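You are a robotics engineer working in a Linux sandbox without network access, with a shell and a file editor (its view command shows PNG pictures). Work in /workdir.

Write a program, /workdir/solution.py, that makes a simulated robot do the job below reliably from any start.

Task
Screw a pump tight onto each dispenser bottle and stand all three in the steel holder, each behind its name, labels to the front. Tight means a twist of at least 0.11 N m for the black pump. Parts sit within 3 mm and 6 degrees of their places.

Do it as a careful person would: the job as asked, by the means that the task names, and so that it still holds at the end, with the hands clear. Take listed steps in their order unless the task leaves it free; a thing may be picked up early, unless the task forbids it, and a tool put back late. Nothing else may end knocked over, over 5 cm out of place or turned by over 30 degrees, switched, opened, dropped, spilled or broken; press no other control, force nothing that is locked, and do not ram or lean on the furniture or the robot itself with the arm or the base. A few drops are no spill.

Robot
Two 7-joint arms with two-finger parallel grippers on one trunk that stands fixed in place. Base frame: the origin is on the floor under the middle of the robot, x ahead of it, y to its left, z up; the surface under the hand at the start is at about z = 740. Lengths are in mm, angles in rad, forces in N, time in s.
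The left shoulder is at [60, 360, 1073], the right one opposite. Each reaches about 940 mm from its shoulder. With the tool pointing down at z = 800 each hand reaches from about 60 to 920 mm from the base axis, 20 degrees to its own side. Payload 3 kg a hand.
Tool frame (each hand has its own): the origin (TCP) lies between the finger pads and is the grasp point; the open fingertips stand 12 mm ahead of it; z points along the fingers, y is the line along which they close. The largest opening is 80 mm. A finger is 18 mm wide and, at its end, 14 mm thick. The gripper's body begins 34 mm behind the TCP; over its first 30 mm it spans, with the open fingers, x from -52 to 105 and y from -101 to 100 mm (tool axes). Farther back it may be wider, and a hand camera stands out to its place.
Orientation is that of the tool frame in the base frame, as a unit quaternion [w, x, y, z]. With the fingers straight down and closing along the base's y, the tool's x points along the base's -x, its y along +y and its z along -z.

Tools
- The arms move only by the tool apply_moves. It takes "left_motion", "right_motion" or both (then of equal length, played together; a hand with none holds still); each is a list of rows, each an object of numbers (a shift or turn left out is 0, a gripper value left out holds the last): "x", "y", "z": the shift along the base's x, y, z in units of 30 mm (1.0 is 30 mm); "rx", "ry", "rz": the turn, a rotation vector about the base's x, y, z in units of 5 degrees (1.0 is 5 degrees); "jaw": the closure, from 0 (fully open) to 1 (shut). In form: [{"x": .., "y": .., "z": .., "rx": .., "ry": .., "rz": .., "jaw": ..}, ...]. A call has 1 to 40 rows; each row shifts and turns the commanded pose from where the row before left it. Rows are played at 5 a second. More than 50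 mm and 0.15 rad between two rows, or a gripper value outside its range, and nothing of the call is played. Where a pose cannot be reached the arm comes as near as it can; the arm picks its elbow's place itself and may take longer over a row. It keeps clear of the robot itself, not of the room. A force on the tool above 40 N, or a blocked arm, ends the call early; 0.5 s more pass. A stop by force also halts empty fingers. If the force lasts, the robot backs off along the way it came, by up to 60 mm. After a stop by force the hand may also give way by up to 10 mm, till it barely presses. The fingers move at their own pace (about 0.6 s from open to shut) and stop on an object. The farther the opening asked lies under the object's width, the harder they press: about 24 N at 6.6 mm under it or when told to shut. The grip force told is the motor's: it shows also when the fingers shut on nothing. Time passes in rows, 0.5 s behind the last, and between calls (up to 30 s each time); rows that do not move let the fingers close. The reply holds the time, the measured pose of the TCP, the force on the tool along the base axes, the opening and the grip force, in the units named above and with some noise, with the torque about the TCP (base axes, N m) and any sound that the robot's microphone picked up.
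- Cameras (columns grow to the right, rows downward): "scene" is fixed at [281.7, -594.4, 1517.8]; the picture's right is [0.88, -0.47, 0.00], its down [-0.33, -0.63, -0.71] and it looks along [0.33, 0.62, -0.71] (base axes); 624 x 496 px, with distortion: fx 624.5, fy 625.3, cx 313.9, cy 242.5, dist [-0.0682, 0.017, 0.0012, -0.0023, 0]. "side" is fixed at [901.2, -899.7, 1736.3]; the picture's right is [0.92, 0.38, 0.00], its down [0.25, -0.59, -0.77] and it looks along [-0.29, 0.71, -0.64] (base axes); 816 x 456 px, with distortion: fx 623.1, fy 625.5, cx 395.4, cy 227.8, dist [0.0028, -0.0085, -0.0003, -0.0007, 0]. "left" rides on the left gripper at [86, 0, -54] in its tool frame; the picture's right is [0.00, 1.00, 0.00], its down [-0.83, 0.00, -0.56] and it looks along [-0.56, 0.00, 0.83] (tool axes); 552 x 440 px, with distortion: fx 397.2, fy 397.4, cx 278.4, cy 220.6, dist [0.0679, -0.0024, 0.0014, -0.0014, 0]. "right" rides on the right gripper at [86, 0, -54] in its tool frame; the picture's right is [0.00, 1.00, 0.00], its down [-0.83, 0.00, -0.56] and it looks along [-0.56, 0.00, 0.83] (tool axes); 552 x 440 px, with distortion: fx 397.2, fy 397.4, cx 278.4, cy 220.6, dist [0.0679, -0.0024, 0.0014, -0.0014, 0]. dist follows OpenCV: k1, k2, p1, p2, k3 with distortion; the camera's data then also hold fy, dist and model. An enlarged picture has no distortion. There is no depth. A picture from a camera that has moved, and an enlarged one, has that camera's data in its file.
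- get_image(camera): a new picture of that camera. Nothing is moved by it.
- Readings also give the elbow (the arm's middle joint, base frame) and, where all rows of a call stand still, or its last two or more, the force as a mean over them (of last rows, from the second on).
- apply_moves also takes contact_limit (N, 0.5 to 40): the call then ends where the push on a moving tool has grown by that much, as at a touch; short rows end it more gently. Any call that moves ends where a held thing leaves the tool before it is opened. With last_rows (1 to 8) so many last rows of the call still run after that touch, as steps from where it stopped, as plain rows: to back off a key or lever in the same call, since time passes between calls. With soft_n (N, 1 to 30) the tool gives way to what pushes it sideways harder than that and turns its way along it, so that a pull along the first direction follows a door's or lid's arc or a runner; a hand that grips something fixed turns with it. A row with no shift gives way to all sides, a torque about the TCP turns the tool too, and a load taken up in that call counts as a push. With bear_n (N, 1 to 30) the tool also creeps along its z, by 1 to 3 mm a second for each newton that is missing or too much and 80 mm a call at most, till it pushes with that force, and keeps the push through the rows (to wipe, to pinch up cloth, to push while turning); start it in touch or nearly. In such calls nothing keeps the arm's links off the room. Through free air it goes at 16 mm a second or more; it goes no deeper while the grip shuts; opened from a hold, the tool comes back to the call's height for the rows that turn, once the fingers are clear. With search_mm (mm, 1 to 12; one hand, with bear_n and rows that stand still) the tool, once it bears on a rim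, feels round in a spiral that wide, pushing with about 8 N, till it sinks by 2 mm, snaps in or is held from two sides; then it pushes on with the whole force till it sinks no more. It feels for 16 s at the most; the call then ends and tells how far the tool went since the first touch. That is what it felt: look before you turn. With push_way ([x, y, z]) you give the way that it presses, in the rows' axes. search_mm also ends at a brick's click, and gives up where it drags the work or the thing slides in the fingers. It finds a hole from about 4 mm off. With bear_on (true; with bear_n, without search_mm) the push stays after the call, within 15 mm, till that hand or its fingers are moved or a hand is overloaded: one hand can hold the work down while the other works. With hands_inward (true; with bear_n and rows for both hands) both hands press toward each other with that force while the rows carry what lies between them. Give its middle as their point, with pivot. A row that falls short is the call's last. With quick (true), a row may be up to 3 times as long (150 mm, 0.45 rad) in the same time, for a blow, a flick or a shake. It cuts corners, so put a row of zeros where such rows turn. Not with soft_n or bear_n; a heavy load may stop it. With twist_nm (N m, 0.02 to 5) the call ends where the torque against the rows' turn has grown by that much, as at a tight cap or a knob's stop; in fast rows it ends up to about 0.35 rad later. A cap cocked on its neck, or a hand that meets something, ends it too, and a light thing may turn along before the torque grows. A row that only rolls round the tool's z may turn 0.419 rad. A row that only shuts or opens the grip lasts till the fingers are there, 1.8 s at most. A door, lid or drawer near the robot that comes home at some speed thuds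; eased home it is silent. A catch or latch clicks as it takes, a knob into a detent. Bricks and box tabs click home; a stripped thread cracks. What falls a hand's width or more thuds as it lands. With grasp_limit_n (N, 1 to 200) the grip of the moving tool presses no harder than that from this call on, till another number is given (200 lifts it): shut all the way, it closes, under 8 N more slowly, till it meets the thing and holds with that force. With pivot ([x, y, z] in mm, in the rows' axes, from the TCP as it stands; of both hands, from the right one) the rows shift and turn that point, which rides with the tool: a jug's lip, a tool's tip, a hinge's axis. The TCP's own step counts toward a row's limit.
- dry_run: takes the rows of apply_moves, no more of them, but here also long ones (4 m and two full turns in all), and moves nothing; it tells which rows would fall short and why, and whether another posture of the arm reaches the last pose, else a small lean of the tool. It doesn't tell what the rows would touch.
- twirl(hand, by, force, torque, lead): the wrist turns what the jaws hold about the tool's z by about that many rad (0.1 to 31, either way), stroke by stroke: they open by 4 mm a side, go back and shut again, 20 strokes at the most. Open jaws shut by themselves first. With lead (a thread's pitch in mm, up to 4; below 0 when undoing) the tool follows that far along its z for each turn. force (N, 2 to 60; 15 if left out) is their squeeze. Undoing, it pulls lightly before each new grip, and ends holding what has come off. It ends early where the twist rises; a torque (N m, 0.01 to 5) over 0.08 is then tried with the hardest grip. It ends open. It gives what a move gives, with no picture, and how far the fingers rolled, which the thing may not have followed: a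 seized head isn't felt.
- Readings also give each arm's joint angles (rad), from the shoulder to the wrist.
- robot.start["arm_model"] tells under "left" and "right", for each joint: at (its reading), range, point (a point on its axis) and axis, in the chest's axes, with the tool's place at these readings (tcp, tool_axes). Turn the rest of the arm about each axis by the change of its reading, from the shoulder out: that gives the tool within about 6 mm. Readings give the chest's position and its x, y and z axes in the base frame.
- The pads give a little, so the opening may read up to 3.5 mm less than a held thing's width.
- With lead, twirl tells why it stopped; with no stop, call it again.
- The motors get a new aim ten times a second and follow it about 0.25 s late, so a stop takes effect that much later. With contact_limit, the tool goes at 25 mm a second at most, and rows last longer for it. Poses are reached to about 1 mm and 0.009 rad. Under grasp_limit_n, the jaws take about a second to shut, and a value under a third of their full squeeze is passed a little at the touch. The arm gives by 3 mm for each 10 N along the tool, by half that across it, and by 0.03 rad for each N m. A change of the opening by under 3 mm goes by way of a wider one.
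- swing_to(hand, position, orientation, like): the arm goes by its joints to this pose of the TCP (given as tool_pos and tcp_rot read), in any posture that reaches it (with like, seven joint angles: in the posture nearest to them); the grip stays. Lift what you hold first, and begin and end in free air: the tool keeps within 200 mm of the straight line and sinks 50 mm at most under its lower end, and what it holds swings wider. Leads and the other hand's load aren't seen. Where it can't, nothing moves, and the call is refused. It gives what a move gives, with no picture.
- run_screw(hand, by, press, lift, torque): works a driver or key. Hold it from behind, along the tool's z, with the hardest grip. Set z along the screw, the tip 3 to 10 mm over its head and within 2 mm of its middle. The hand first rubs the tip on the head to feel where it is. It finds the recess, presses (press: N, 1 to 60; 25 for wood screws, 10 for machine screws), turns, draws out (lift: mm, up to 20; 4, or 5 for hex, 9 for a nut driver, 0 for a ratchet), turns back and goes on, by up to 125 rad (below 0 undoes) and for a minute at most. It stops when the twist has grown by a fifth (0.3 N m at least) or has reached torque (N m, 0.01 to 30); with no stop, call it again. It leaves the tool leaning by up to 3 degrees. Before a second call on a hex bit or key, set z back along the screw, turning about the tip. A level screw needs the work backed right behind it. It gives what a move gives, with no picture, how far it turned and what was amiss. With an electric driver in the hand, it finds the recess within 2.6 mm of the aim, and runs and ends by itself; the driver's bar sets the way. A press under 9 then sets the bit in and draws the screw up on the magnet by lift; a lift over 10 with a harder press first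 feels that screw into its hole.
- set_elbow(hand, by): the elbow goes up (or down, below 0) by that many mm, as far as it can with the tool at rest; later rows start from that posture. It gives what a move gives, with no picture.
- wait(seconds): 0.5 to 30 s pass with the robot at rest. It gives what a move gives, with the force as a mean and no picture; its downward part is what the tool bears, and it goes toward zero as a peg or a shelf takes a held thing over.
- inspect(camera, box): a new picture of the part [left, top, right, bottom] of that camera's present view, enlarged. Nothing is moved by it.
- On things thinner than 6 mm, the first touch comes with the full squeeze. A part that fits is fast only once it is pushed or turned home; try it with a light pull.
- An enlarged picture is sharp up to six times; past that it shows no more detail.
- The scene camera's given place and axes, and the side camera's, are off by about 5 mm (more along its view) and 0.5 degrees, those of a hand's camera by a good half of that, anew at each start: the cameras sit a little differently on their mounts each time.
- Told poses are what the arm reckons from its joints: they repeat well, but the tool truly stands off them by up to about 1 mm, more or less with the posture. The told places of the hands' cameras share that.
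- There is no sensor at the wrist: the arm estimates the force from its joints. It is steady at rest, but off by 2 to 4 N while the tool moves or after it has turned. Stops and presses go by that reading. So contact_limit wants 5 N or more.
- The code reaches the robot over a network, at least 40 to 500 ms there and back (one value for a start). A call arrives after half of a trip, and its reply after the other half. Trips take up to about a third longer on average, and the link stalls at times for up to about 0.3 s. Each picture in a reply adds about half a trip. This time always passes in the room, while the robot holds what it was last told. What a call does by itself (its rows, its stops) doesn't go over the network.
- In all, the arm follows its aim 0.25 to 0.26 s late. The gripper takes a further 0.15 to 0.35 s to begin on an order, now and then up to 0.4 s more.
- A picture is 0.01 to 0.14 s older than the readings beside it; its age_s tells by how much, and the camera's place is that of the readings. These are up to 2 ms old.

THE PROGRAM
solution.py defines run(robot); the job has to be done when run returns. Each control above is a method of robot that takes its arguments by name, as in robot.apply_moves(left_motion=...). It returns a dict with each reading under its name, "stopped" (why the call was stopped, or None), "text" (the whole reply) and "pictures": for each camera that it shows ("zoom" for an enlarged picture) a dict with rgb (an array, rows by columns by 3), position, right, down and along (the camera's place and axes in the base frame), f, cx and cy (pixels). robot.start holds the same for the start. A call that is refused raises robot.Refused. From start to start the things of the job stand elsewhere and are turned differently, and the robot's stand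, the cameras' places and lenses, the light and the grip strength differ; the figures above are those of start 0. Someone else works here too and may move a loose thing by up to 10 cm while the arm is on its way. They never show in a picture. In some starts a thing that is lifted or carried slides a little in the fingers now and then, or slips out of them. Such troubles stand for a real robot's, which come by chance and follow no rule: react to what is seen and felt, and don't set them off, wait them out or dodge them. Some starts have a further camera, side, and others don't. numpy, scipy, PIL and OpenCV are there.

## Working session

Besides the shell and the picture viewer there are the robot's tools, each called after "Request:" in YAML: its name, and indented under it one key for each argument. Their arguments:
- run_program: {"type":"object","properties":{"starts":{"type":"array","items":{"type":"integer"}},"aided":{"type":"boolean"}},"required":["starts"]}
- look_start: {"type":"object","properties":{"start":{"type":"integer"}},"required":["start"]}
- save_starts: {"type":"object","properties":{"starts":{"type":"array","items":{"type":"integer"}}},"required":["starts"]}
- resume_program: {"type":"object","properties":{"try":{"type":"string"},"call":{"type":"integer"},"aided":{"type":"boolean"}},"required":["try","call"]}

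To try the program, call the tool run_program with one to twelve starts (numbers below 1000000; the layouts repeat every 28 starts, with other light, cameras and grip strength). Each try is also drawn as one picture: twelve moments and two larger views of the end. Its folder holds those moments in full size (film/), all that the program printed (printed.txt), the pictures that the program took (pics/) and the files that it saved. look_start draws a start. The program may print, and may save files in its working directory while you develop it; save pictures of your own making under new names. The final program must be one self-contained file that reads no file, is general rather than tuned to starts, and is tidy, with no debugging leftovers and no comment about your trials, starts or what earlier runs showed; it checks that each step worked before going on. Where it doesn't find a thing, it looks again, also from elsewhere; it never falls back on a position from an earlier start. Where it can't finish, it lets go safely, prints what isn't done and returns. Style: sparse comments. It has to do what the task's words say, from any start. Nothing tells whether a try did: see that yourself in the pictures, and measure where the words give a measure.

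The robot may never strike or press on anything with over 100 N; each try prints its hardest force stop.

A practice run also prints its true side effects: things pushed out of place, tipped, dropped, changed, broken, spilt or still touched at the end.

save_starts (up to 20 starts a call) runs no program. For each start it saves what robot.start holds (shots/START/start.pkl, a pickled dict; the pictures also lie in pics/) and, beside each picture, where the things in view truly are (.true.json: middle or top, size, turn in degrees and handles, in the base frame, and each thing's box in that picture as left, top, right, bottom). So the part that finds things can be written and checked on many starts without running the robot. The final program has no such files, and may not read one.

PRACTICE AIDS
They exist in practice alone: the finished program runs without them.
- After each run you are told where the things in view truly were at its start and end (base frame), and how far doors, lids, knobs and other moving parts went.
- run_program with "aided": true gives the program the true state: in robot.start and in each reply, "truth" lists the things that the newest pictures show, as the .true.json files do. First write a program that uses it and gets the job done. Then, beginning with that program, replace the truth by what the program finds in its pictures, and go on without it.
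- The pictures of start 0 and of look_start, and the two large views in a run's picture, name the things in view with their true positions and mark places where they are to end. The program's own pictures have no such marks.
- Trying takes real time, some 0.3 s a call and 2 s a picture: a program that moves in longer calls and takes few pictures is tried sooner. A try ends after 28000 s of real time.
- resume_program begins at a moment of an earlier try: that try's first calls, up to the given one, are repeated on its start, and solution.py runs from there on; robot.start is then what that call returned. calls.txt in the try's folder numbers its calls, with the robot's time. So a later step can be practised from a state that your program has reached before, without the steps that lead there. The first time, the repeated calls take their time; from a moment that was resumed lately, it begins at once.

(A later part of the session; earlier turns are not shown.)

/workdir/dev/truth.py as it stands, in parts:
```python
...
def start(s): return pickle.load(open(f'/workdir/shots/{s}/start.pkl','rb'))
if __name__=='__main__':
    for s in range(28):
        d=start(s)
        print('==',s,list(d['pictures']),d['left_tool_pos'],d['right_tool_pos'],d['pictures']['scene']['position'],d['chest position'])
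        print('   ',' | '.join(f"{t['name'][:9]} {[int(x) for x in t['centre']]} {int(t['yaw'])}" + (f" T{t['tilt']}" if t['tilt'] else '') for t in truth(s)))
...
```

View /workdir/dev/m0.jpg

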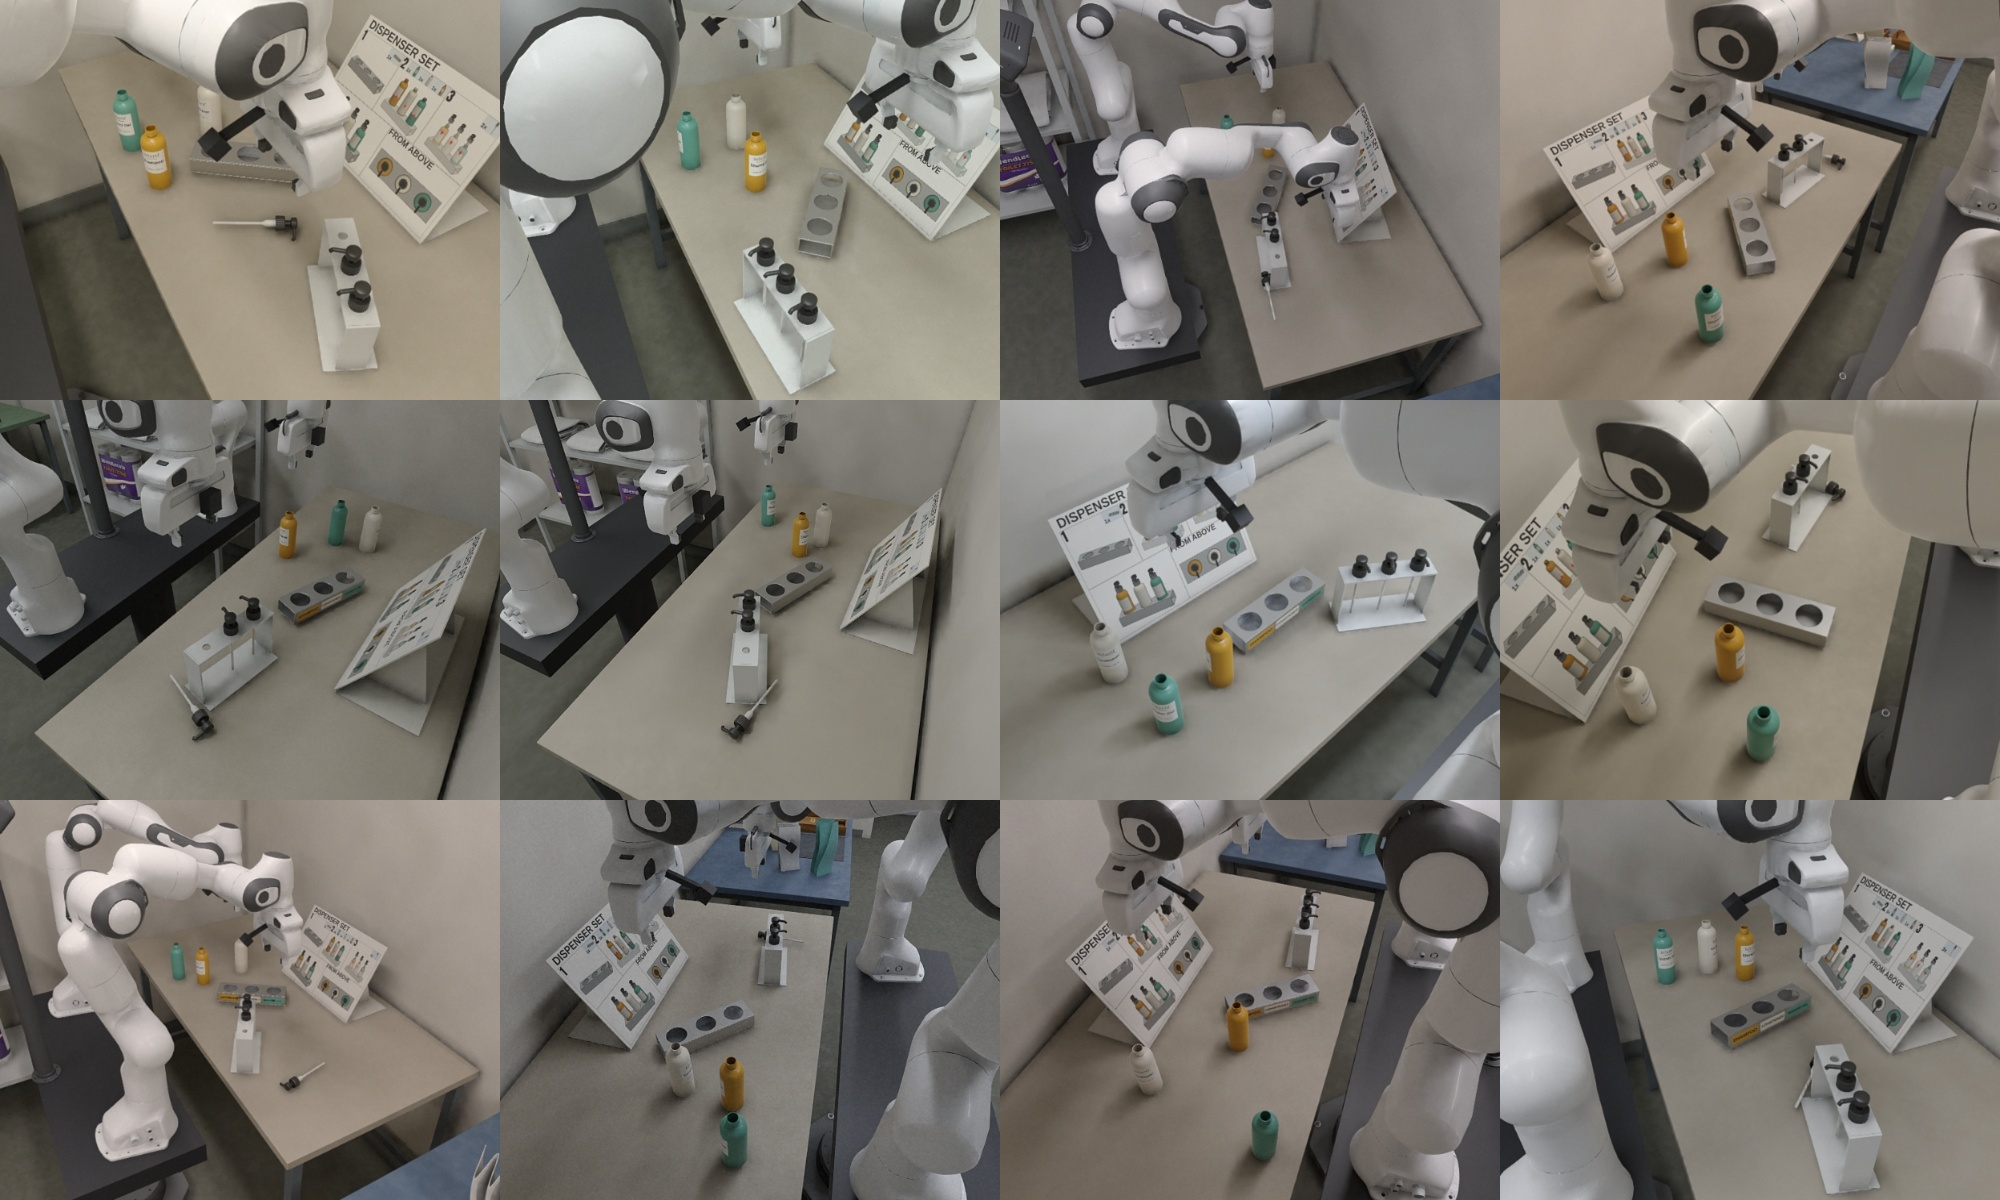

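View /workdir/dev/m12.jpg

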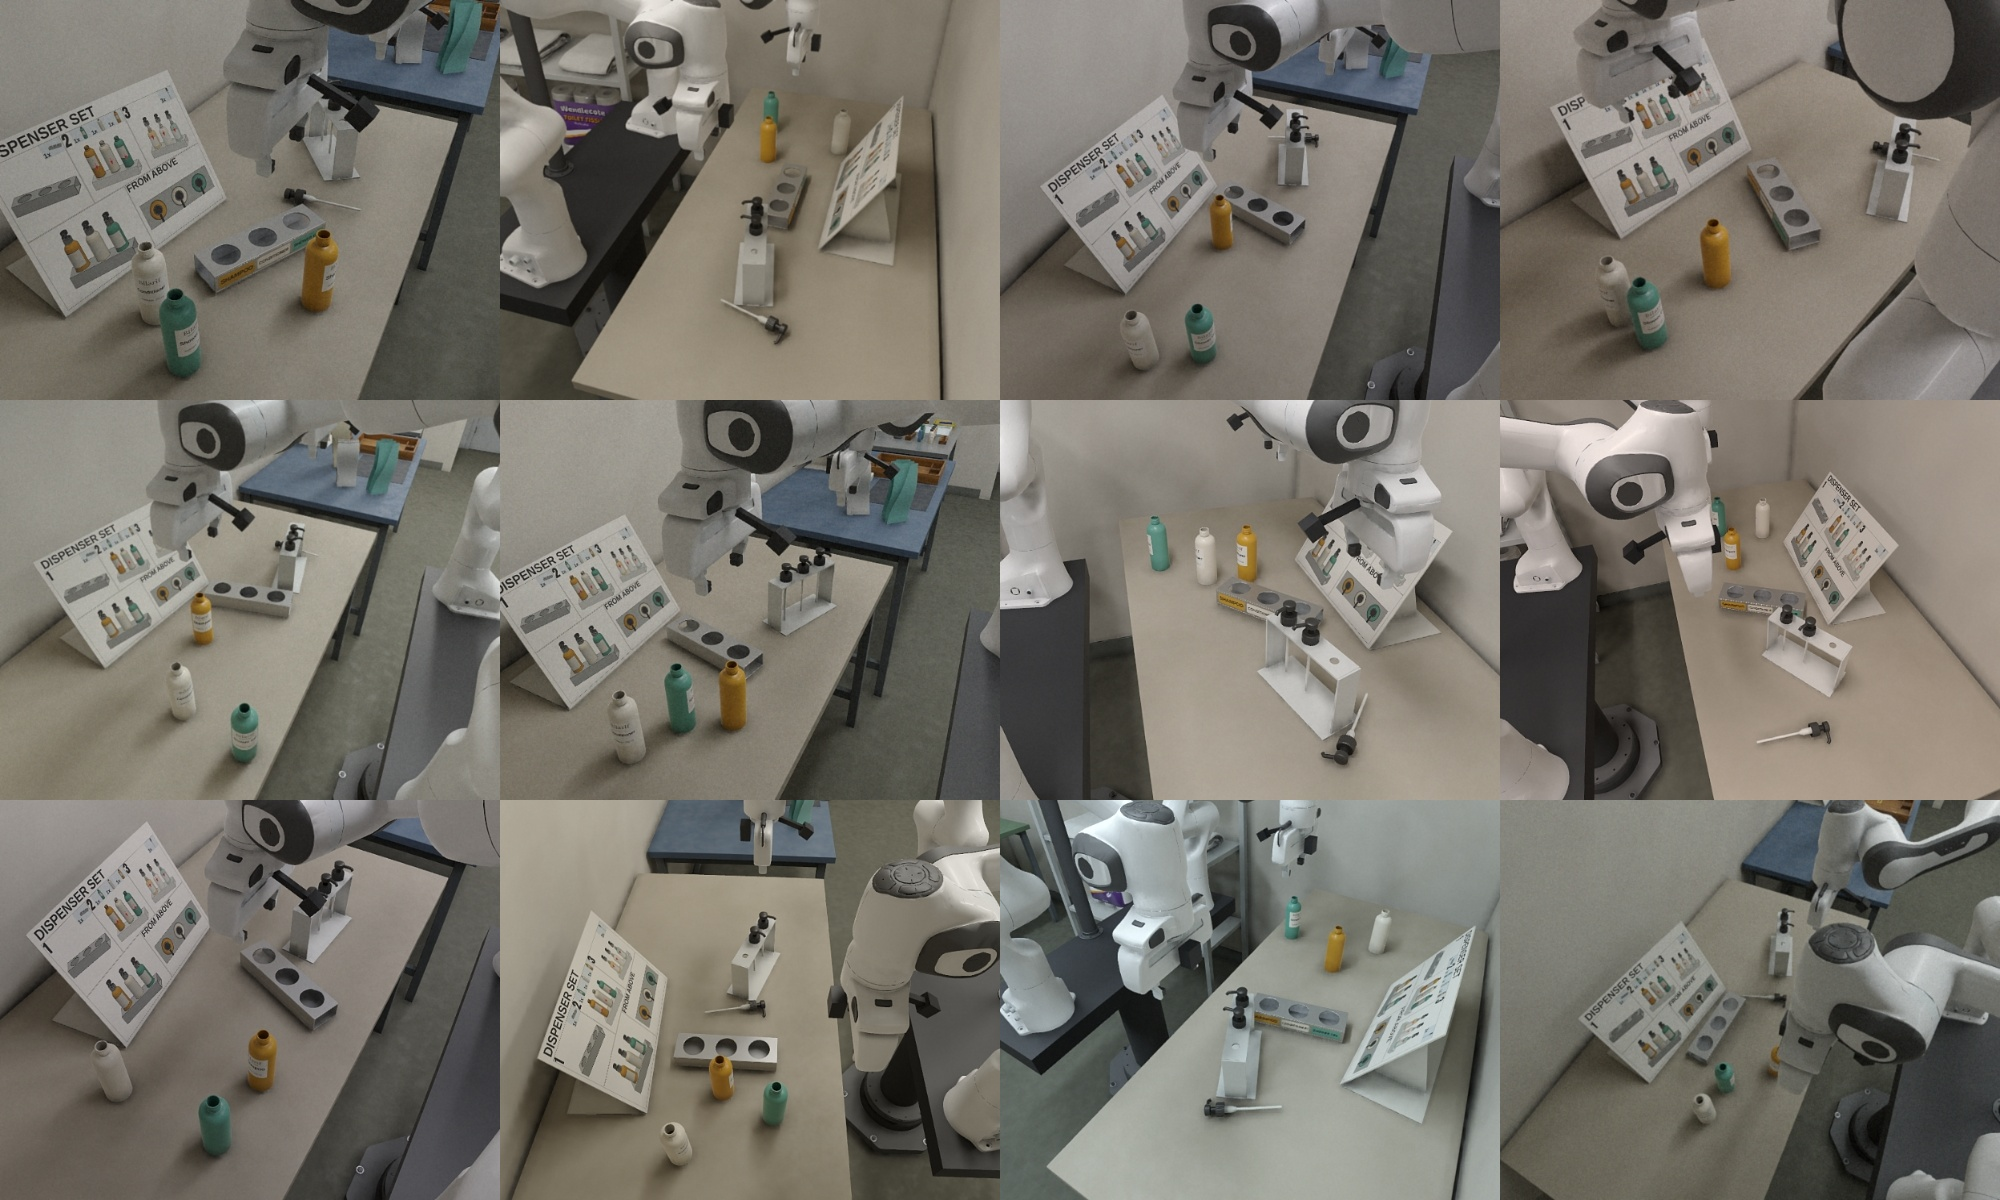

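```bash
cd /workdir; cat > dev/base0.py <<'E'
import numpy as np, cv2, pickle
from scipy.spatial.transform import Rotation as Rot
def Rq(q): return Rot.from_quat([q[1],q[2],q[3],q[0]]).as_matrix()
def unit(v): v=np.asarray(v,float); return v/np.linalg.norm(v)
def Rz(a): return Rot.from_rotvec([0,0,a]).as_matrix()
DOWN=np.diag([-1.,1,-1])
CAMP=np.array([86,0,-54.]); CAMR=np.array([[0,1,0],[-.8267,0,-.5627],[-.5627,0,.8267]]).T
def campose(eye,target,right):
    a=unit(np.subtract(target,eye)); r=unit(right-a*np.dot(right,a)); d=np.cross(a,r)
    R=np.c_[r,d,a]@CAMR.T
    return np.array(eye)-R@CAMP,R
class B:
    def __init__(s,robot): s.r=robot; s.last=robot.start; s.n=0
    def pose(s,h): return np.array(s.last[h+'_tool_pos']),Rq(s.last[h+'_tcp_rot'])
    def go(s,h,p,R=None,jaw=None,step=40,**k):
        p0,R0=s.pose(h)
        if R is None: R=R0
        d=np.array(p)-p0; w=Rot.from_matrix(R@R0.T).as_rotvec()
        n=int(max(1,np.ceil(np.linalg.norm(d)/step),np.ceil(np.linalg.norm(w)/.13)))
        row=dict(zip(['x','y','z','rx','ry','rz'],map(float,np.r_[d/30/n,np.degrees(w)/5/n])))
        if jaw is not None: row['jaw']=jaw
        s.last=s.r.apply_moves(**{h+'_motion':[row]*n},**k)
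        p1,R1=s.pose(h)
        print(h,'go',np.round(p,1),'err',np.round(p1-p,1),round(np.degrees(Rot.from_matrix(R@R1.T).magnitude()),2),s.last['stopped'],list(s.last['pictures']),s.last['time_s'],s.last[h+'_force'],s.last[h+'_torque'],s.last[h+'_grip_width'],s.last[h+'_joint angles'])
        return s.last
    def pic(s,c,name,box=None):
        r=s.r.inspect(camera=c,box=box) if box else s.r.get_image(camera=c)
        p=list(r['pictures'].values())[0]
        pickle.dump(p,open(name+'.pkl','wb'))
        print(name,list(r.keys()),{k:(v if k!='rgb' else v.shape) for k,v in p.items()})
        return p
E
cat dev/base0.py > solution.py; cat >> solution.py <<'E'
def run(robot):
    b=B(robot)
    print(robot.start.get('truth'))
    b.go('right',*campose([560,-120,1120],[900,-30,870],np.array([0,1.,0])))
    print(b.last['text'])
    b.pic('right','leaf'); b.pic('right','leafz',[80,30,470,340])
    b.go('right',*campose([430,-180,1010],[623,-246,890],np.array([0.3,1.,0])))
    b.pic('right','rack'); b.pic('right','rackz',[130,120,370,312])
    b.go('right',*campose([500,-60,1060],[588,-18,752],np.array([0.,1.,0])))
    b.pic('right','ly'); b.pic('right','lyz',[130,100,430,340])
    b.go('right',[450,-350,1100],DOWN)
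    b.go('left',*campose([330,206,1090],[471,206,850],np.array([0.,1.,0])))
    b.pic('left','bot'); b.pic('left','botz',[160,100,400,292])
    b.go('left',*campose([620,154,1090],[665,154,780],np.array([0.,1.,0])))
    b.pic('left','hol')
    b.pic('scene','sc')
    b.pic('scene','sc_p',[265,240,375,328])
    b.pic('side','si_r',[310,310,490,450])
    b.pic('side','si_b',[380,140,520,240])
E
```

```text
(no output)
```

Request:
run_program:
  starts: [0]
  aided: true

```text
start 0: the program ran to its end; ended at 14 s after 19 calls; force stops 0; side effects: none; picture: runs/004_start0/film.png
truly, at the start (base frame, mm): steel bottle holder middle [665.0, 154.0, 762.0], turned 143.0 degrees; shampoo dispenser bottle middle [471.0, 206.0, 816.0], turned -35.0 degrees; conditioner dispenser bottle middle [644.0, 314.0, 816.0], turned -80.0 degrees; shower gel dispenser bottle middle [457.0, 358.0, 816.0], turned -55.0 degrees; black pump middle [588.0, -18.0, 752.0], turned 61.0 degrees; black pump middle [623.0, -246.0, 834.0], turned -130.0 degrees; black pump middle [594.0, -308.0, 834.0], turned -110.0 degrees; white draining rack middle [632.0, -253.0, 807.0], turned -115.0 degrees
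truly, at the end (base frame, mm): steel bottle holder middle [665.0, 154.0, 762.0], turned 143.0 degrees; shampoo dispenser bottle middle [471.0, 206.0, 816.0], turned -35.0 degrees; conditioner dispenser bottle middle [644.0, 314.0, 816.0], turned -80.0 degrees; shower gel dispenser bottle middle [457.0, 358.0, 816.0], turned -55.0 degrees; black pump middle [588.0, -18.0, 752.0], turned 61.0 degrees; black pump middle [623.0, -246.0, 834.0], turned -130.0 degrees; black pump middle [594.0, -308.0, 834.0], turned -110.0 degrees; leaflet middle [955.0, 8.0, 873.0], turned -90.0 degrees; white draining rack middle [632.0, -253.0, 807.0], turned -115.0 degrees
97.4, 'dist': array([ 0.0679, -0.0024,  0.0014, -0.0014,  0.    ]), 'model': 'radial', 'age_s': 0.024, 'rgb': (440, 552, 3)}
botz ['stopped', 'text', '2.31 times; it has an f, cx and cy of its own', 'truth', 'pictures'] {'position': array([ 330. ,  205.7, 1090.2]), 'right': array([-0.0045,  1.    ,  0.0022]), 'down': array([0.863 , 0.0027, 0.5051]), 'along': array([ 0.5051,  0.0042, -0.8631]), 'f': 919.1, 'cx': 271.9, 'cy': 277.8, 'age_s': 0.016, 'rgb': (443, 552, 3)}
left go [ 673.7  154.  1003.8] err [ 0.4 -0.1 -1.3] 0.22 None [] 13.1 [1.1, 0.5, -0.5] [-0.02, 0.06, 0.0] 80.1 [0.157, 0.693, 0.188, 1.201, 0.024, 1.691, 0.323]
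hol ['stopped', 'text', 'taken', 'truth', 'pictures'] {'position': array([ 620.6,  154.4, 1090.1]), 'right': array([ 0.0013,  1.    , -0.0034]), 'down': array([ 9.898e-01, -8.000e-04,  1.426e-01]), 'along': array([ 0.1426, -0.0036, -0.9898]), 'f': 397.2, 'cx': 278.4, 'cy': 220.6, 'fy': 397.4, 'dist': array([ 0.0679, -0.0024,  0.0014, -0.0014,  0.    ]), 'model': 'radial', 'age_s': 0.023, 'rgb': (440, 552, 3)}
sc ['stopped', 'text', 'taken', 'truth', 'pictures'] {'position': array([ 281.7, -594.4, 1517.8]), 'right': array([ 0.8845, -0.4665,  0.    ]), 'down': array([-0.3306, -0.6268, -0.7056]), 'along': array([ 0.3291,  0.6241, -0.7087]), 'f': 624.5, 'cx': 313.9, 'cy': 242.5, 'fy': 625.3, 'dist': array([-0.0682,  0.017 ,  0.0012, -0.0023,  0.    ]), 'model': 'radial', 'age_s': 0.081, 'rgb': (496, 624, 3)}
sc_p ['stopped', 'text', '5.64 times; it has an f, cx and cy of its own', 'truth', 'pictures'] {'position': array([ 281.7, -594.4, 1517.8]), 'right': array([ 0.8845, -0.4665,  0.    ]), 'down': array([-0.3306, -0.6268, -0.7056]), 'along': array([ 0.3291,  0.6241, -0.7087]), 'f': 3522.4, 'cx': 277.2, 'cy': 14.1, 'age_s': 0.088, 'rgb': (497, 624, 3)}
si_r ['stopped', 'text', '3.24 times; it has an f, cx and cy of its own', 'truth', 'pictures'] {'position': array([ 901.2, -899.7, 1736.3]), 'right': array([0.9234, 0.3839, 0.    ]), 'down': array([ 0.2459, -0.5916, -0.7678]), 'along': array([-0.2947,  0.709 , -0.6407]), 'f': 2021.4, 'cx': 392.8, 'cy': -265.8, 'age_s': 0.086, 'rgb': (453, 816, 3)}
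si_b ['stopped', 'text', '4.55 times; it has an f, cx and cy of its own', 'truth', 'pictures'] {'position': array([ 901.2, -899.7, 1736.3]), 'right': array([0.9234, 0.3839, 0.    ]), 'down': array([ 0.2459, -0.5916, -0.7678]), 'along': array([-0.2947,  0.709 , -0.6407]), 'f': 2832.3, 'cx': 159.5, 'cy': 397.4, 'age_s': 0.104, 'rgb': (453, 816, 3)}
```

```bash
cd /workdir; ls -R runs/004_start0; cat runs/004_start0/calls.txt; cut -c1-330 runs/004_start0/printed.txt
```

```text
runs/004_start0:
bot.pkl
botz.pkl
calls.txt
film
film.png
hol.pkl
leaf.pkl
leafz.pkl
ly.pkl
lyz.pkl
pics
printed.txt
rack.pkl
rackz.pkl
sc.pkl
sc_p.pkl
si_b.pkl
si_r.pkl
solution.py

runs/004_start0/film:
00_0s.png
01_0s.png
02_6s.png
03_6s.png
04_6s.png
05_13s.png
06_13s.png
07_13s.png
08_13s.png
09_13s.png
10_14s.png
11_14s.png

runs/004_start0/pics:
000_left.json
000_left.png
000_right.json
000_right.png
000_scene.json
000_scene.png
000_side.json
000_side.png
002_right.json
002_right.png
003_zoom.json
003_zoom.png
005_right.json
005_right.png
006_zoom.json
006_zoom.png
009_right.json
009_right.png
010_zoom.json
010_zoom.png
013_left.json
013_left.png
014_zoom.json
014_zoom.png
017_left.json
017_left.png
018_scene.json
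018_scene.png
019_zoom.json
019_zoom.png
020_zoom.json
020_zoom.png
021_zoom.json
021_zoom.png
1 1.4 s apply_moves
2 1.6 s get_image
3 1.7 s inspect
4 3.6 s apply_moves
5 3.7 s get_image
6 3.9 s inspect
7 6.0 s apply_moves
8 6.1 s get_image
9 6.3 s inspect
10 8.8 s apply_moves
11 10.3 s apply_moves
12 10.4 s get_image
13 10.8 s inspect
14 13.1 s apply_moves
15 13.2 s get_image
16 13.3 s get_image
17 13.5 s inspect
18 13.6 s inspect
19 13.8 s inspect
[{'name': 'steel bottle holder', 'centre': [665.0, 154.0, 762.0], 'size': [256.0, 72.0, 45.0], 'yaw': 143.0, 'tilt': 0, 'foot_top_z': [740.0, 785.0]}, {'name': 'shampoo dispenser bottle', 'centre': [471.0, 206.0, 816.0], 'size': [52.0, 52.0, 152.0], 'yaw': -35.0, 'tilt': 0, 'foot_top_z': [740.0, 892.0]}, {'name': 'conditioner di
right go [ 657.4 -100.6 1098.9] err [-0.   0.1  0.6] 0.38 None [] 1.4 [-3.1, -2.0, 0.7] [0.41, -0.39, 0.07] 80.1 [0.284, 0.122, 0.124, 1.958, 0.03, 0.7, 0.236]
time_s: 1.4
left_tool_pos: [512.0, 293.2, 1108.2]
left_tcp_rot: [0.0, 0.001, 1.0, 0.0]
left_force: [0.0, 1.0, -2.2]
left_torque: [-0.11, -0.01, -0.05]
left_grip_width: 80.1
left_grip_force: 0.1
left_joint angles: [0.049, -0.3, 0.089, 2.297, 0.03, 1.145, 0.12]
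left_elbow: [45.0, 352.9, 1398.9]
right_tool_pos: [657.4, -100.5, 1099.5]
right_tcp_rot: [0.165, -0.073, 0.981, 0.074]
right_force: [-3.1, -2.0, 0.7]
right_torque: [0.41, -0.39, 0.07]
right_grip_width: 80.1
right_grip_force: 0.0
right_joint angles: [0.284, 0.122, 0.124, 1.958, 0.03, 0.7, 0.236]
right_elbow: [172.1, -316.8, 1377.1]
right joints allow a turn about the tool's z of: [1.745, -3.84]
chest position: [-0.3, -0.2, 1072.9]
chest axes: [[1.0, 0.0001, 0.0002], [-0.0001, 1.0, 0.0001], [-0.0002, -0.0001, 1.0]]
leaf ['stopped', 'text', 'taken', 'truth', 'pictures'] {'position': array([ 560.7, -120.1, 1120.2]), 'right': array([-0.1693,  0.9779,  0.1232]), 'down': array([0.5962, 0.002 , 0.8029]), 'along': array([ 0.7849,  0.2094, -0.5832]), 'f': 397.2, 'cx': 278.4, 'cy': 220.6, 'fy': 397.4, 'dist': array([ 0.0679, -0.0024,  0.0014, -0.00
leafz ['stopped', 'text', '1.44 times; it has an f, cx and cy of its own', 'truth', 'pictures'] {'position': array([ 560.5, -120.3, 1120.2]), 'right': array([-0.1689,  0.9779,  0.1238]), 'down': array([0.5951, 0.001 , 0.8037]), 'along': array([ 0.7858,  0.2094, -0.582 ]), 'f': 571.2, 'cx': 280.1, 'cy': 271.3, 'age_s': 0.042, 'rg
right go [ 525.7 -211.9  997.9] err [-0.1 -0.6  0.1] 0.39 None [] 3.6 [-1.7, -1.1, -1.4] [0.2, -0.12, 0.08] 80.1 [0.185, -0.182, 0.141, 2.585, -0.6, 0.452, 1.152]
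rack ['stopped', 'text', 'taken', 'truth', 'pictures'] {'position': array([ 429.8, -181.1, 1008.9]), 'right': array([ 0.3144,  0.9492, -0.0135]), 'down': array([ 0.4816, -0.1472,  0.864 ]), 'along': array([ 0.8181, -0.2781, -0.5034]), 'f': 397.2, 'cx': 278.4, 'cy': 220.6, 'fy': 397.4, 'dist': array([ 0.0679, -0.0024,  0.0014, -0
rackz ['stopped', 'text', '2.32 times; it has an f, cx and cy of its own', 'truth', 'pictures'] {'position': array([ 430.1, -180.7, 1009.1]), 'right': array([ 0.3136,  0.9495, -0.014 ]), 'down': array([ 0.4827, -0.1467,  0.8634]), 'along': array([ 0.8177, -0.2776, -0.5043]), 'f': 920.3, 'cx': 340.2, 'cy': 232.1, 'age_s': 0.015, 
right go [564.5 -47.9 982.5] err [ 0.2  0.6 -0.4] 0.25 None [] 6.0 [-1.2, -2.1, 0.4] [0.2, -0.11, -0.19] 80.1 [0.316, 0.365, 0.187, 1.791, 0.192, 1.234, 0.354]
ly ['stopped', 'text', 'taken', 'truth', 'pictures'] {'position': array([ 500.5,  -59.6, 1059.5]), 'right': array([-0.0378,  0.9915,  0.1246]), 'down': array([0.9622, 0.0025, 0.2723]), 'along': array([ 0.2696,  0.1301, -0.9541]), 'f': 397.2, 'cx': 278.4, 'cy': 220.6, 'fy': 397.4, 'dist': array([ 0.0679, -0.0024,  0.0014, -0.0014
lyz ['stopped', 'text', '1.86 times; it has an f, cx and cy of its own', 'truth', 'pictures'] {'position': array([ 500.3,  -59.4, 1059.9]), 'right': array([-0.0375,  0.9914,  0.1251]), 'down': array([0.9619, 0.0018, 0.2735]), 'along': array([ 0.2709,  0.1306, -0.9537]), 'f': 737.7, 'cx': 272.6, 'cy': 222.7, 'age_s': 0.043, 'rgb'
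right go [ 450 -350 1100] err [ 0.1 -0.1  0.7] 0.54 None [] 8.8 [-1.2, -1.4, 0.2] [0.28, 0.03, -0.15] 80.1 [0.072, -0.513, -0.045, 2.505, -0.017, 1.143, 0.037]
left go [ 412.2  206.  1030.4] err [-0.2  0.3 -0.1] 0.36 None [] 10.3 [0.5, 1.3, -1.4] [-0.07, 0.09, -0.11] 80.1 [0.166, -0.428, 0.229, 2.597, 0.136, 1.03, 0.302]
bot ['stopped', 'text', 'taken', 'truth', 'pictures'] {'position': array([ 330. ,  205.6, 1090.1]), 'right': array([-0.0045,  1.    ,  0.0026]), 'down': array([0.8628, 0.0025, 0.5055]), 'along': array([ 0.5055,  0.0045, -0.8628]), 'f': 397.2, 'cx': 278.4, 'cy': 220.6, 'fy': 397.4, 'dist': array([ 0.0679, -0.0024,  0.0014, -0.001
botz ['stopped', 'text', '2.31 times; it has an f, cx and cy of its own', 'truth', 'pictures'] {'position': array([ 330. ,  205.7, 1090.2]), 'right': array([-0.0045,  1.    ,  0.0022]), 'down': array([0.863 , 0.0027, 0.5051]), 'along': array([ 0.5051,  0.0042, -0.8631]), 'f': 919.1, 'cx': 271.9, 'cy': 277.8, 'age_s': 0.016, 'rgb
left go [ 673.7  154.  1003.8] err [ 0.4 -0.1 -1.3] 0.22 None [] 13.1 [1.1, 0.5, -0.5] [-0.02, 0.06, 0.0] 80.1 [0.157, 0.693, 0.188, 1.201, 0.024, 1.691, 0.323]
hol ['stopped', 'text', 'taken', 'truth', 'pictures'] {'position': array([ 620.6,  154.4, 1090.1]), 'right': array([ 0.0013,  1.    , -0.0034]), 'down': array([ 9.898e-01, -8.000e-04,  1.426e-01]), 'along': array([ 0.1426, -0.0036, -0.9898]), 'f': 397.2, 'cx': 278.4, 'cy': 220.6, 'fy': 397.4, 'dist': array([ 0.0679, -0.0024,  0.
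sc ['stopped', 'text', 'taken', 'truth', 'pictures'] {'position': array([ 281.7, -594.4, 1517.8]), 'right': array([ 0.8845, -0.4665,  0.    ]), 'down': array([-0.3306, -0.6268, -0.7056]), 'along': array([ 0.3291,  0.6241, -0.7087]), 'f': 624.5, 'cx': 313.9, 'cy': 242.5, 'fy': 625.3, 'dist': array([-0.0682,  0.017 ,  0.0012, -0.0
sc_p ['stopped', 'text', '5.64 times; it has an f, cx and cy of its own', 'truth', 'pictures'] {'position': array([ 281.7, -594.4, 1517.8]), 'right': array([ 0.8845, -0.4665,  0.    ]), 'down': array([-0.3306, -0.6268, -0.7056]), 'along': array([ 0.3291,  0.6241, -0.7087]), 'f': 3522.4, 'cx': 277.2, 'cy': 14.1, 'age_s': 0.088, '
si_r ['stopped', 'text', '3.24 times; it has an f, cx and cy of its own', 'truth', 'pictures'] {'position': array([ 901.2, -899.7, 1736.3]), 'right': array([0.9234, 0.3839, 0.    ]), 'down': array([ 0.2459, -0.5916, -0.7678]), 'along': array([-0.2947,  0.709 , -0.6407]), 'f': 2021.4, 'cx': 392.8, 'cy': -265.8, 'age_s': 0.086, 'r
si_b ['stopped', 'text', '4.55 times; it has an f, cx and cy of its own', 'truth', 'pictures'] {'position': array([ 901.2, -899.7, 1736.3]), 'right': array([0.9234, 0.3839, 0.    ]), 'down': array([ 0.2459, -0.5916, -0.7678]), 'along': array([-0.2947,  0.709 , -0.6407]), 'f': 2832.3, 'cx': 159.5, 'cy': 397.4, 'age_s': 0.104, 'rg
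```

```bash
cd /workdir; cat > dev/mont.py <<'E'
import sys,cv2,numpy as np
def mont(files,out,cols=3,w=624):
    ims=[cv2.imread(f) if isinstance(f,str) else f for f in files]
    h=int(w*0.8); T=[]
    for f,i in zip(files,ims):
        s=min(w/i.shape[1],h/i.shape[0]); j=cv2.resize(i,(int(i.shape[1]*s),int(i.shape[0]*s)),interpolation=cv2.INTER_AREA if s<1 else cv2.INTER_CUBIC)
        t=np.zeros((h,w,3),np.uint8); t[:j.shape[0],:j.shape[1]]=j
        if isinstance(f,str): cv2.putText(t,'/'.join(f.split('/')[-3::2]),(3,14),0,.45,(0,255,255),1)
        T.append(t)
    while len(T)%cols: T.append(T[0]*0)
    cv2.imwrite(out,np.vstack([np.hstack(T[i:i+cols]) for i in range(0,len(T),cols)]),[cv2.IMWRITE_JPEG_QUALITY,92])
if __name__=='__main__':
    mont(sys.argv[3:],'/workdir/dev/m.jpg',int(sys.argv[1]),int(sys.argv[2]))
E
cd runs/004_start0/pics; python3 ../../../dev/mont.py 3 624 003_zoom.png 005_right.png 006_zoom.png 010_zoom.png 014_zoom.png 017_left.png 019_zoom.png 020_zoom.png 021_zoom.png
```

```text
(no output)
```

View /workdir/dev/m.jpg

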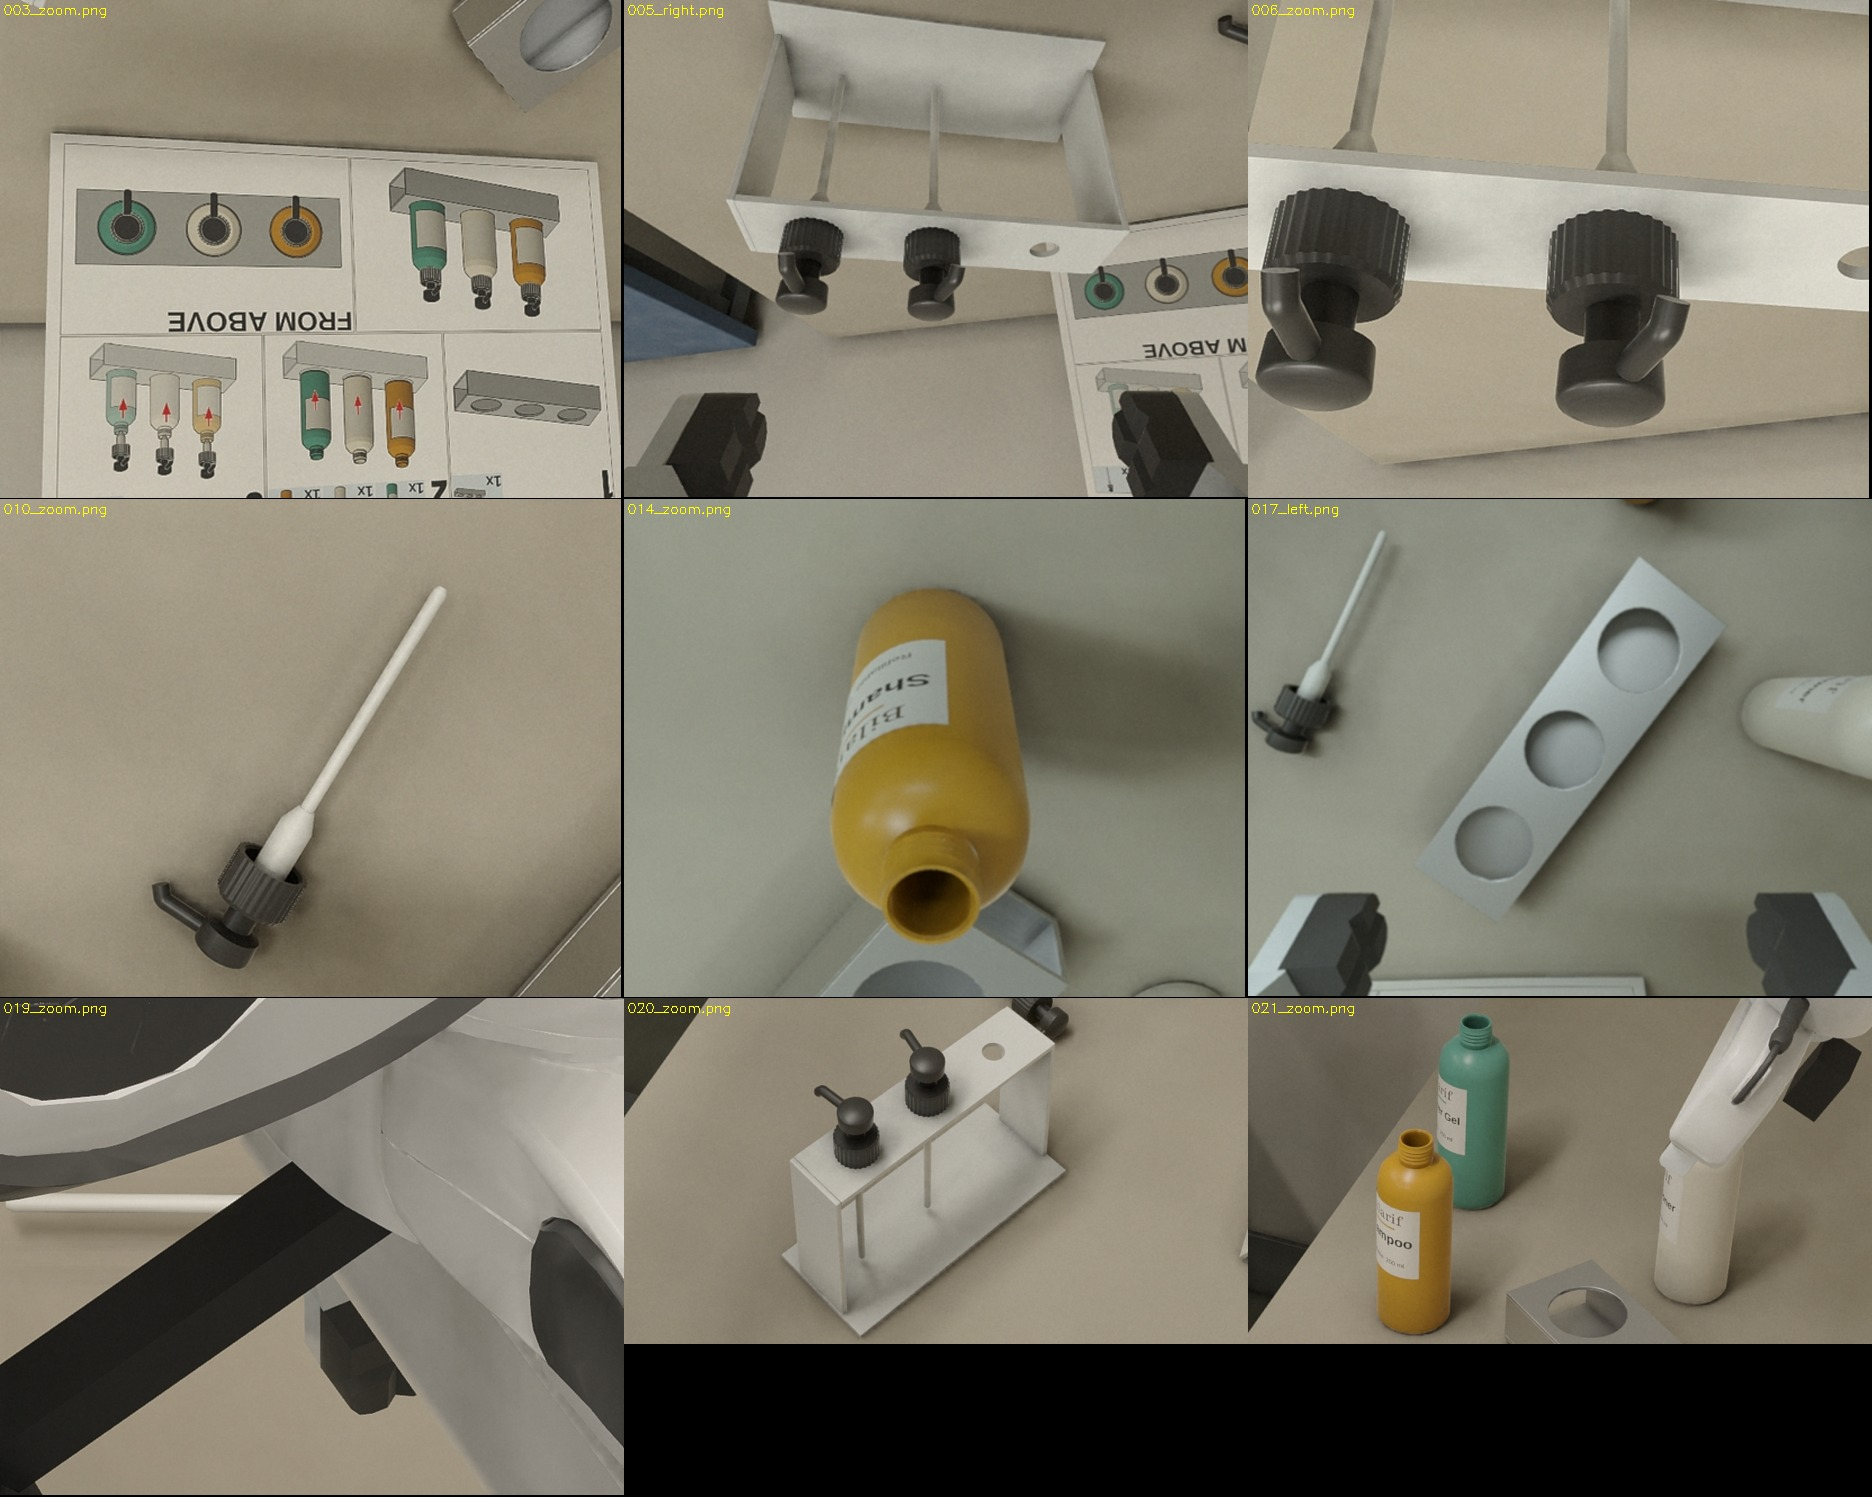

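```bash
cd /workdir; cat >> dev/base0.py <<'E'
def T(b,n): return [t for t in b.last['truth'] if n in t['name']]
def show(b,h,tag=''):
    l=b.last
    print(tag,l['time_s'],l['stopped'],l[h+'_tool_pos'],'F',l[h+'_force'],'T',l[h+'_torque'],'w',l[h+'_grip_width'],l[h+'_grip_force'],'q7',l[h+'_joint angles'][6],[(t['name'][:7],t['centre'],t['yaw'],t['tilt']) for t in l['truth'] if np.hypot(*(np.array(t['centre'])-l[h+'_tool_pos'])[:2])<45],[x for x in l['text'].split('\n') if not x.startswith(('left','right','chest','time_s'))])
def axis(t):
    a=np.radians(t['yaw']-90); return np.array(t['centre'][:2])-11*np.array([np.cos(a),np.sin(a)]),a
def wrap(a): return (a+np.pi)%(2*np.pi)-np.pi
E
cat dev/base0.py > solution.py; cat >> solution.py <<'E'
def run(robot):
    b=B(robot); h='right'
    bot=T(b,'shampoo')[0]; pump=max(T(b,'pump'),key=lambda t:t['centre'][1])
    p,a=axis(pump); q=np.array(bot['centre'][:2])
    b.go('left',[450,600,1100])
    R=Rz(wrap(a-np.pi))@DOWN
    b.go(h,[*p,960],R,jaw=.3); b.pic(h,'a')
    b.go(h,[*p,890],R,step=15); b.go(h,[*p,890],R,jaw=1); show(b,h,'grip'); b.pic(h,'b')
    b.go(h,[*p,1040],R,step=20); show(b,h,'lift'); b.pic(h,'c')
    R=Rz(2.2)@DOWN
    b.go(h,[*q,1040],R); show(b,h,'over'); b.pic(h,'d')
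    b.go(h,[*q,925],R,step=15); show(b,h,'in');b.pic(h,'e')
    b.go(h,[*q,880],R,step=5,contact_limit=6); show(b,h,'touch')
    print(b.last['text'])
    for i in range(13):
        b.last=robot.apply_moves(right_motion=[{'rz':-2.}]*2,bear_n=8); show(b,h,f'turn{i}')
    b.pic(h,'f')
E
```

```text
(no output)
```

Request:
run_program:
  starts: [20]
  aided: true

```text
start 20: the program ran to its end; ended at 38 s after 27 calls; force stops 1, the hardest at 50 N; side effects: pd pump0 is still touched; picture: runs/005_start20/film.png
truly, at the start (base frame, mm): steel bottle holder middle [535.0, -2.0, 762.0], turned -21.0 degrees; shampoo dispenser bottle middle [466.0, 237.0, 816.0], turned 167.0 degrees; conditioner dispenser bottle middle [694.0, 399.0, 816.0], turned 52.0 degrees; shower gel dispenser bottle middle [471.0, 389.0, 816.0], turned 55.0 degrees; black pump middle [547.0, -152.0, 834.0], turned -85.0 degrees; black pump middle [542.0, -212.0, 834.0], turned -110.0 degrees; black pump middle [536.0, -281.0, 834.0], turned -90.0 degrees; white draining rack middle [552.0, -216.0, 807.0], turned -95.0 degrees; leaflet middle [870.0, 121.0, 873.0], turned -82.0 degrees
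truly, at the end (base frame, mm): steel bottle holder middle [535.0, -2.0, 762.0], turned -21.0 degrees; shampoo dispenser bottle middle [468.0, 240.0, 817.0], turned 138.0 degrees; conditioner dispenser bottle middle [694.0, 399.0, 816.0], turned 52.0 degrees; shower gel dispenser bottle middle [471.0, 389.0, 816.0], turned 55.0 degrees; black pump middle [465.0, 251.0, 853.0], turned -178.0 degrees; black pump middle [541.0, -214.0, 834.0], turned -110.0 degrees; black pump middle [536.0, -281.0, 834.0], turned -90.0 degrees; leaflet middle [870.0, 121.0, 873.0], turned -82.0 degrees
5.0, 241.0, 816.0], 154.0, 0), ('black p', [457.0, 234.0, 851.0], -64.0, 0)] []
turn5 29.8 None [465.8, 238.9, 907.5] F [-3.4, 0.9, 8.3] T [0.01, -0.26, 0.18] w 30.2 28.2 q7 0.909 [('shampoo', [465.0, 241.0, 816.0], 153.0, 0), ('black p', [456.0, 238.0, 852.0], -84.0, 1)] []
turn6 31.0 None [465.6, 239.1, 907.4] F [-1.4, 2.8, 8.0] T [-0.09, -0.33, -0.06] w 30.2 27.7 q7 1.234 [('shampoo', [465.0, 241.0, 816.0], 152.0, 0), ('black p', [456.0, 242.0, 851.0], -104.0, 1)] []
turn7 32.1 None [465.2, 238.7, 907.5] F [-1.7, 2.2, 5.9] T [0.01, -0.43, 0.08] w 30.2 28.3 q7 1.555 [('shampoo', [466.0, 241.0, 816.0], 152.0, 0), ('black p', [457.0, 244.0, 852.0], -124.0, 1)] []
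turn8 33.3 None [465.9, 239.0, 907.4] F [-1.8, 2.4, 7.1] T [-0.02, -0.52, 0.04] w 30.2 28.2 q7 1.874 [('shampoo', [467.0, 241.0, 816.0], 147.0, 0), ('black p', [460.0, 247.0, 852.0], -144.0, 1)] []
turn9 34.5 None [466.8, 238.4, 907.6] F [-2.2, 4.4, 8.6] T [-0.17, -0.37, 0.21] w 30.2 27.9 q7 2.093 [('shampoo', [468.0, 240.0, 816.0], 145.0, 1), ('black p', [465.0, 249.0, 852.0], -164.0, 1)] []
turn10 35.9 stopped in row 2 (right hand): the force on the tool passed its limit at 50 N (the readings are from after the stop); the commanded pose is now the measured one [464.2, 237.5, 906.4] F [-0.6, 1.4, 5.7] T [-0.02, -0.51, 0.02] w 30.4 28.1 q7 2.091 [('shampoo', [468.0, 240.0, 817.0], 138.0, 1), ('black p', [465.0, 251.0, 853.0], -178.0, 4)] ['stops so far: 1, the hardest at 50 N', 'stopped in row 2 (right hand): the force on the tool passed its limit at 50 N (the readings are from after the stop); the commanded pose is now the measured one']
turn11 36.8 None [463.8, 237.7, 906.5] F [-0.8, 1.7, 5.6] T [-0.06, -0.44, -0.03] w 30.4 28.0 q7 2.091 [('shampoo', [468.0, 240.0, 817.0], 138.0, 1), ('black p', [465.0, 251.0, 853.0], -178.0, 4)] ['stops so far: 1, the hardest at 50 N']
turn12 37.8 None [463.8, 237.8, 906.5] F [-0.7, 1.6, 5.7] T [-0.06, -0.41, -0.03] w 30.4 28.0 q7 2.091 [('shampoo', [468.0, 240.0, 817.0], 138.0, 1), ('black p', [465.0, 251.0, 853.0], -178.0, 4)] ['stops so far: 1, the hardest at 50 N']
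f ['stopped', 'text', 'taken', 'truth', 'pictures'] {'position': array([461.9, 322.6, 961.7]), 'right': array([ 0.9995,  0.0277, -0.0134]), 'down': array([ 0.0305, -0.835 ,  0.5494]), 'along': array([ 0.0041, -0.5496, -0.8354]), 'f': 397.2, 'cx': 278.4, 'cy': 220.6, 'fy': 397.4, 'dist': array([ 0.0679, -0.0024,  0.0014, -0.0014,  0.    ]), 'model': 'radial', 'age_s': 0.095, 'rgb': (440, 552, 3)}
```

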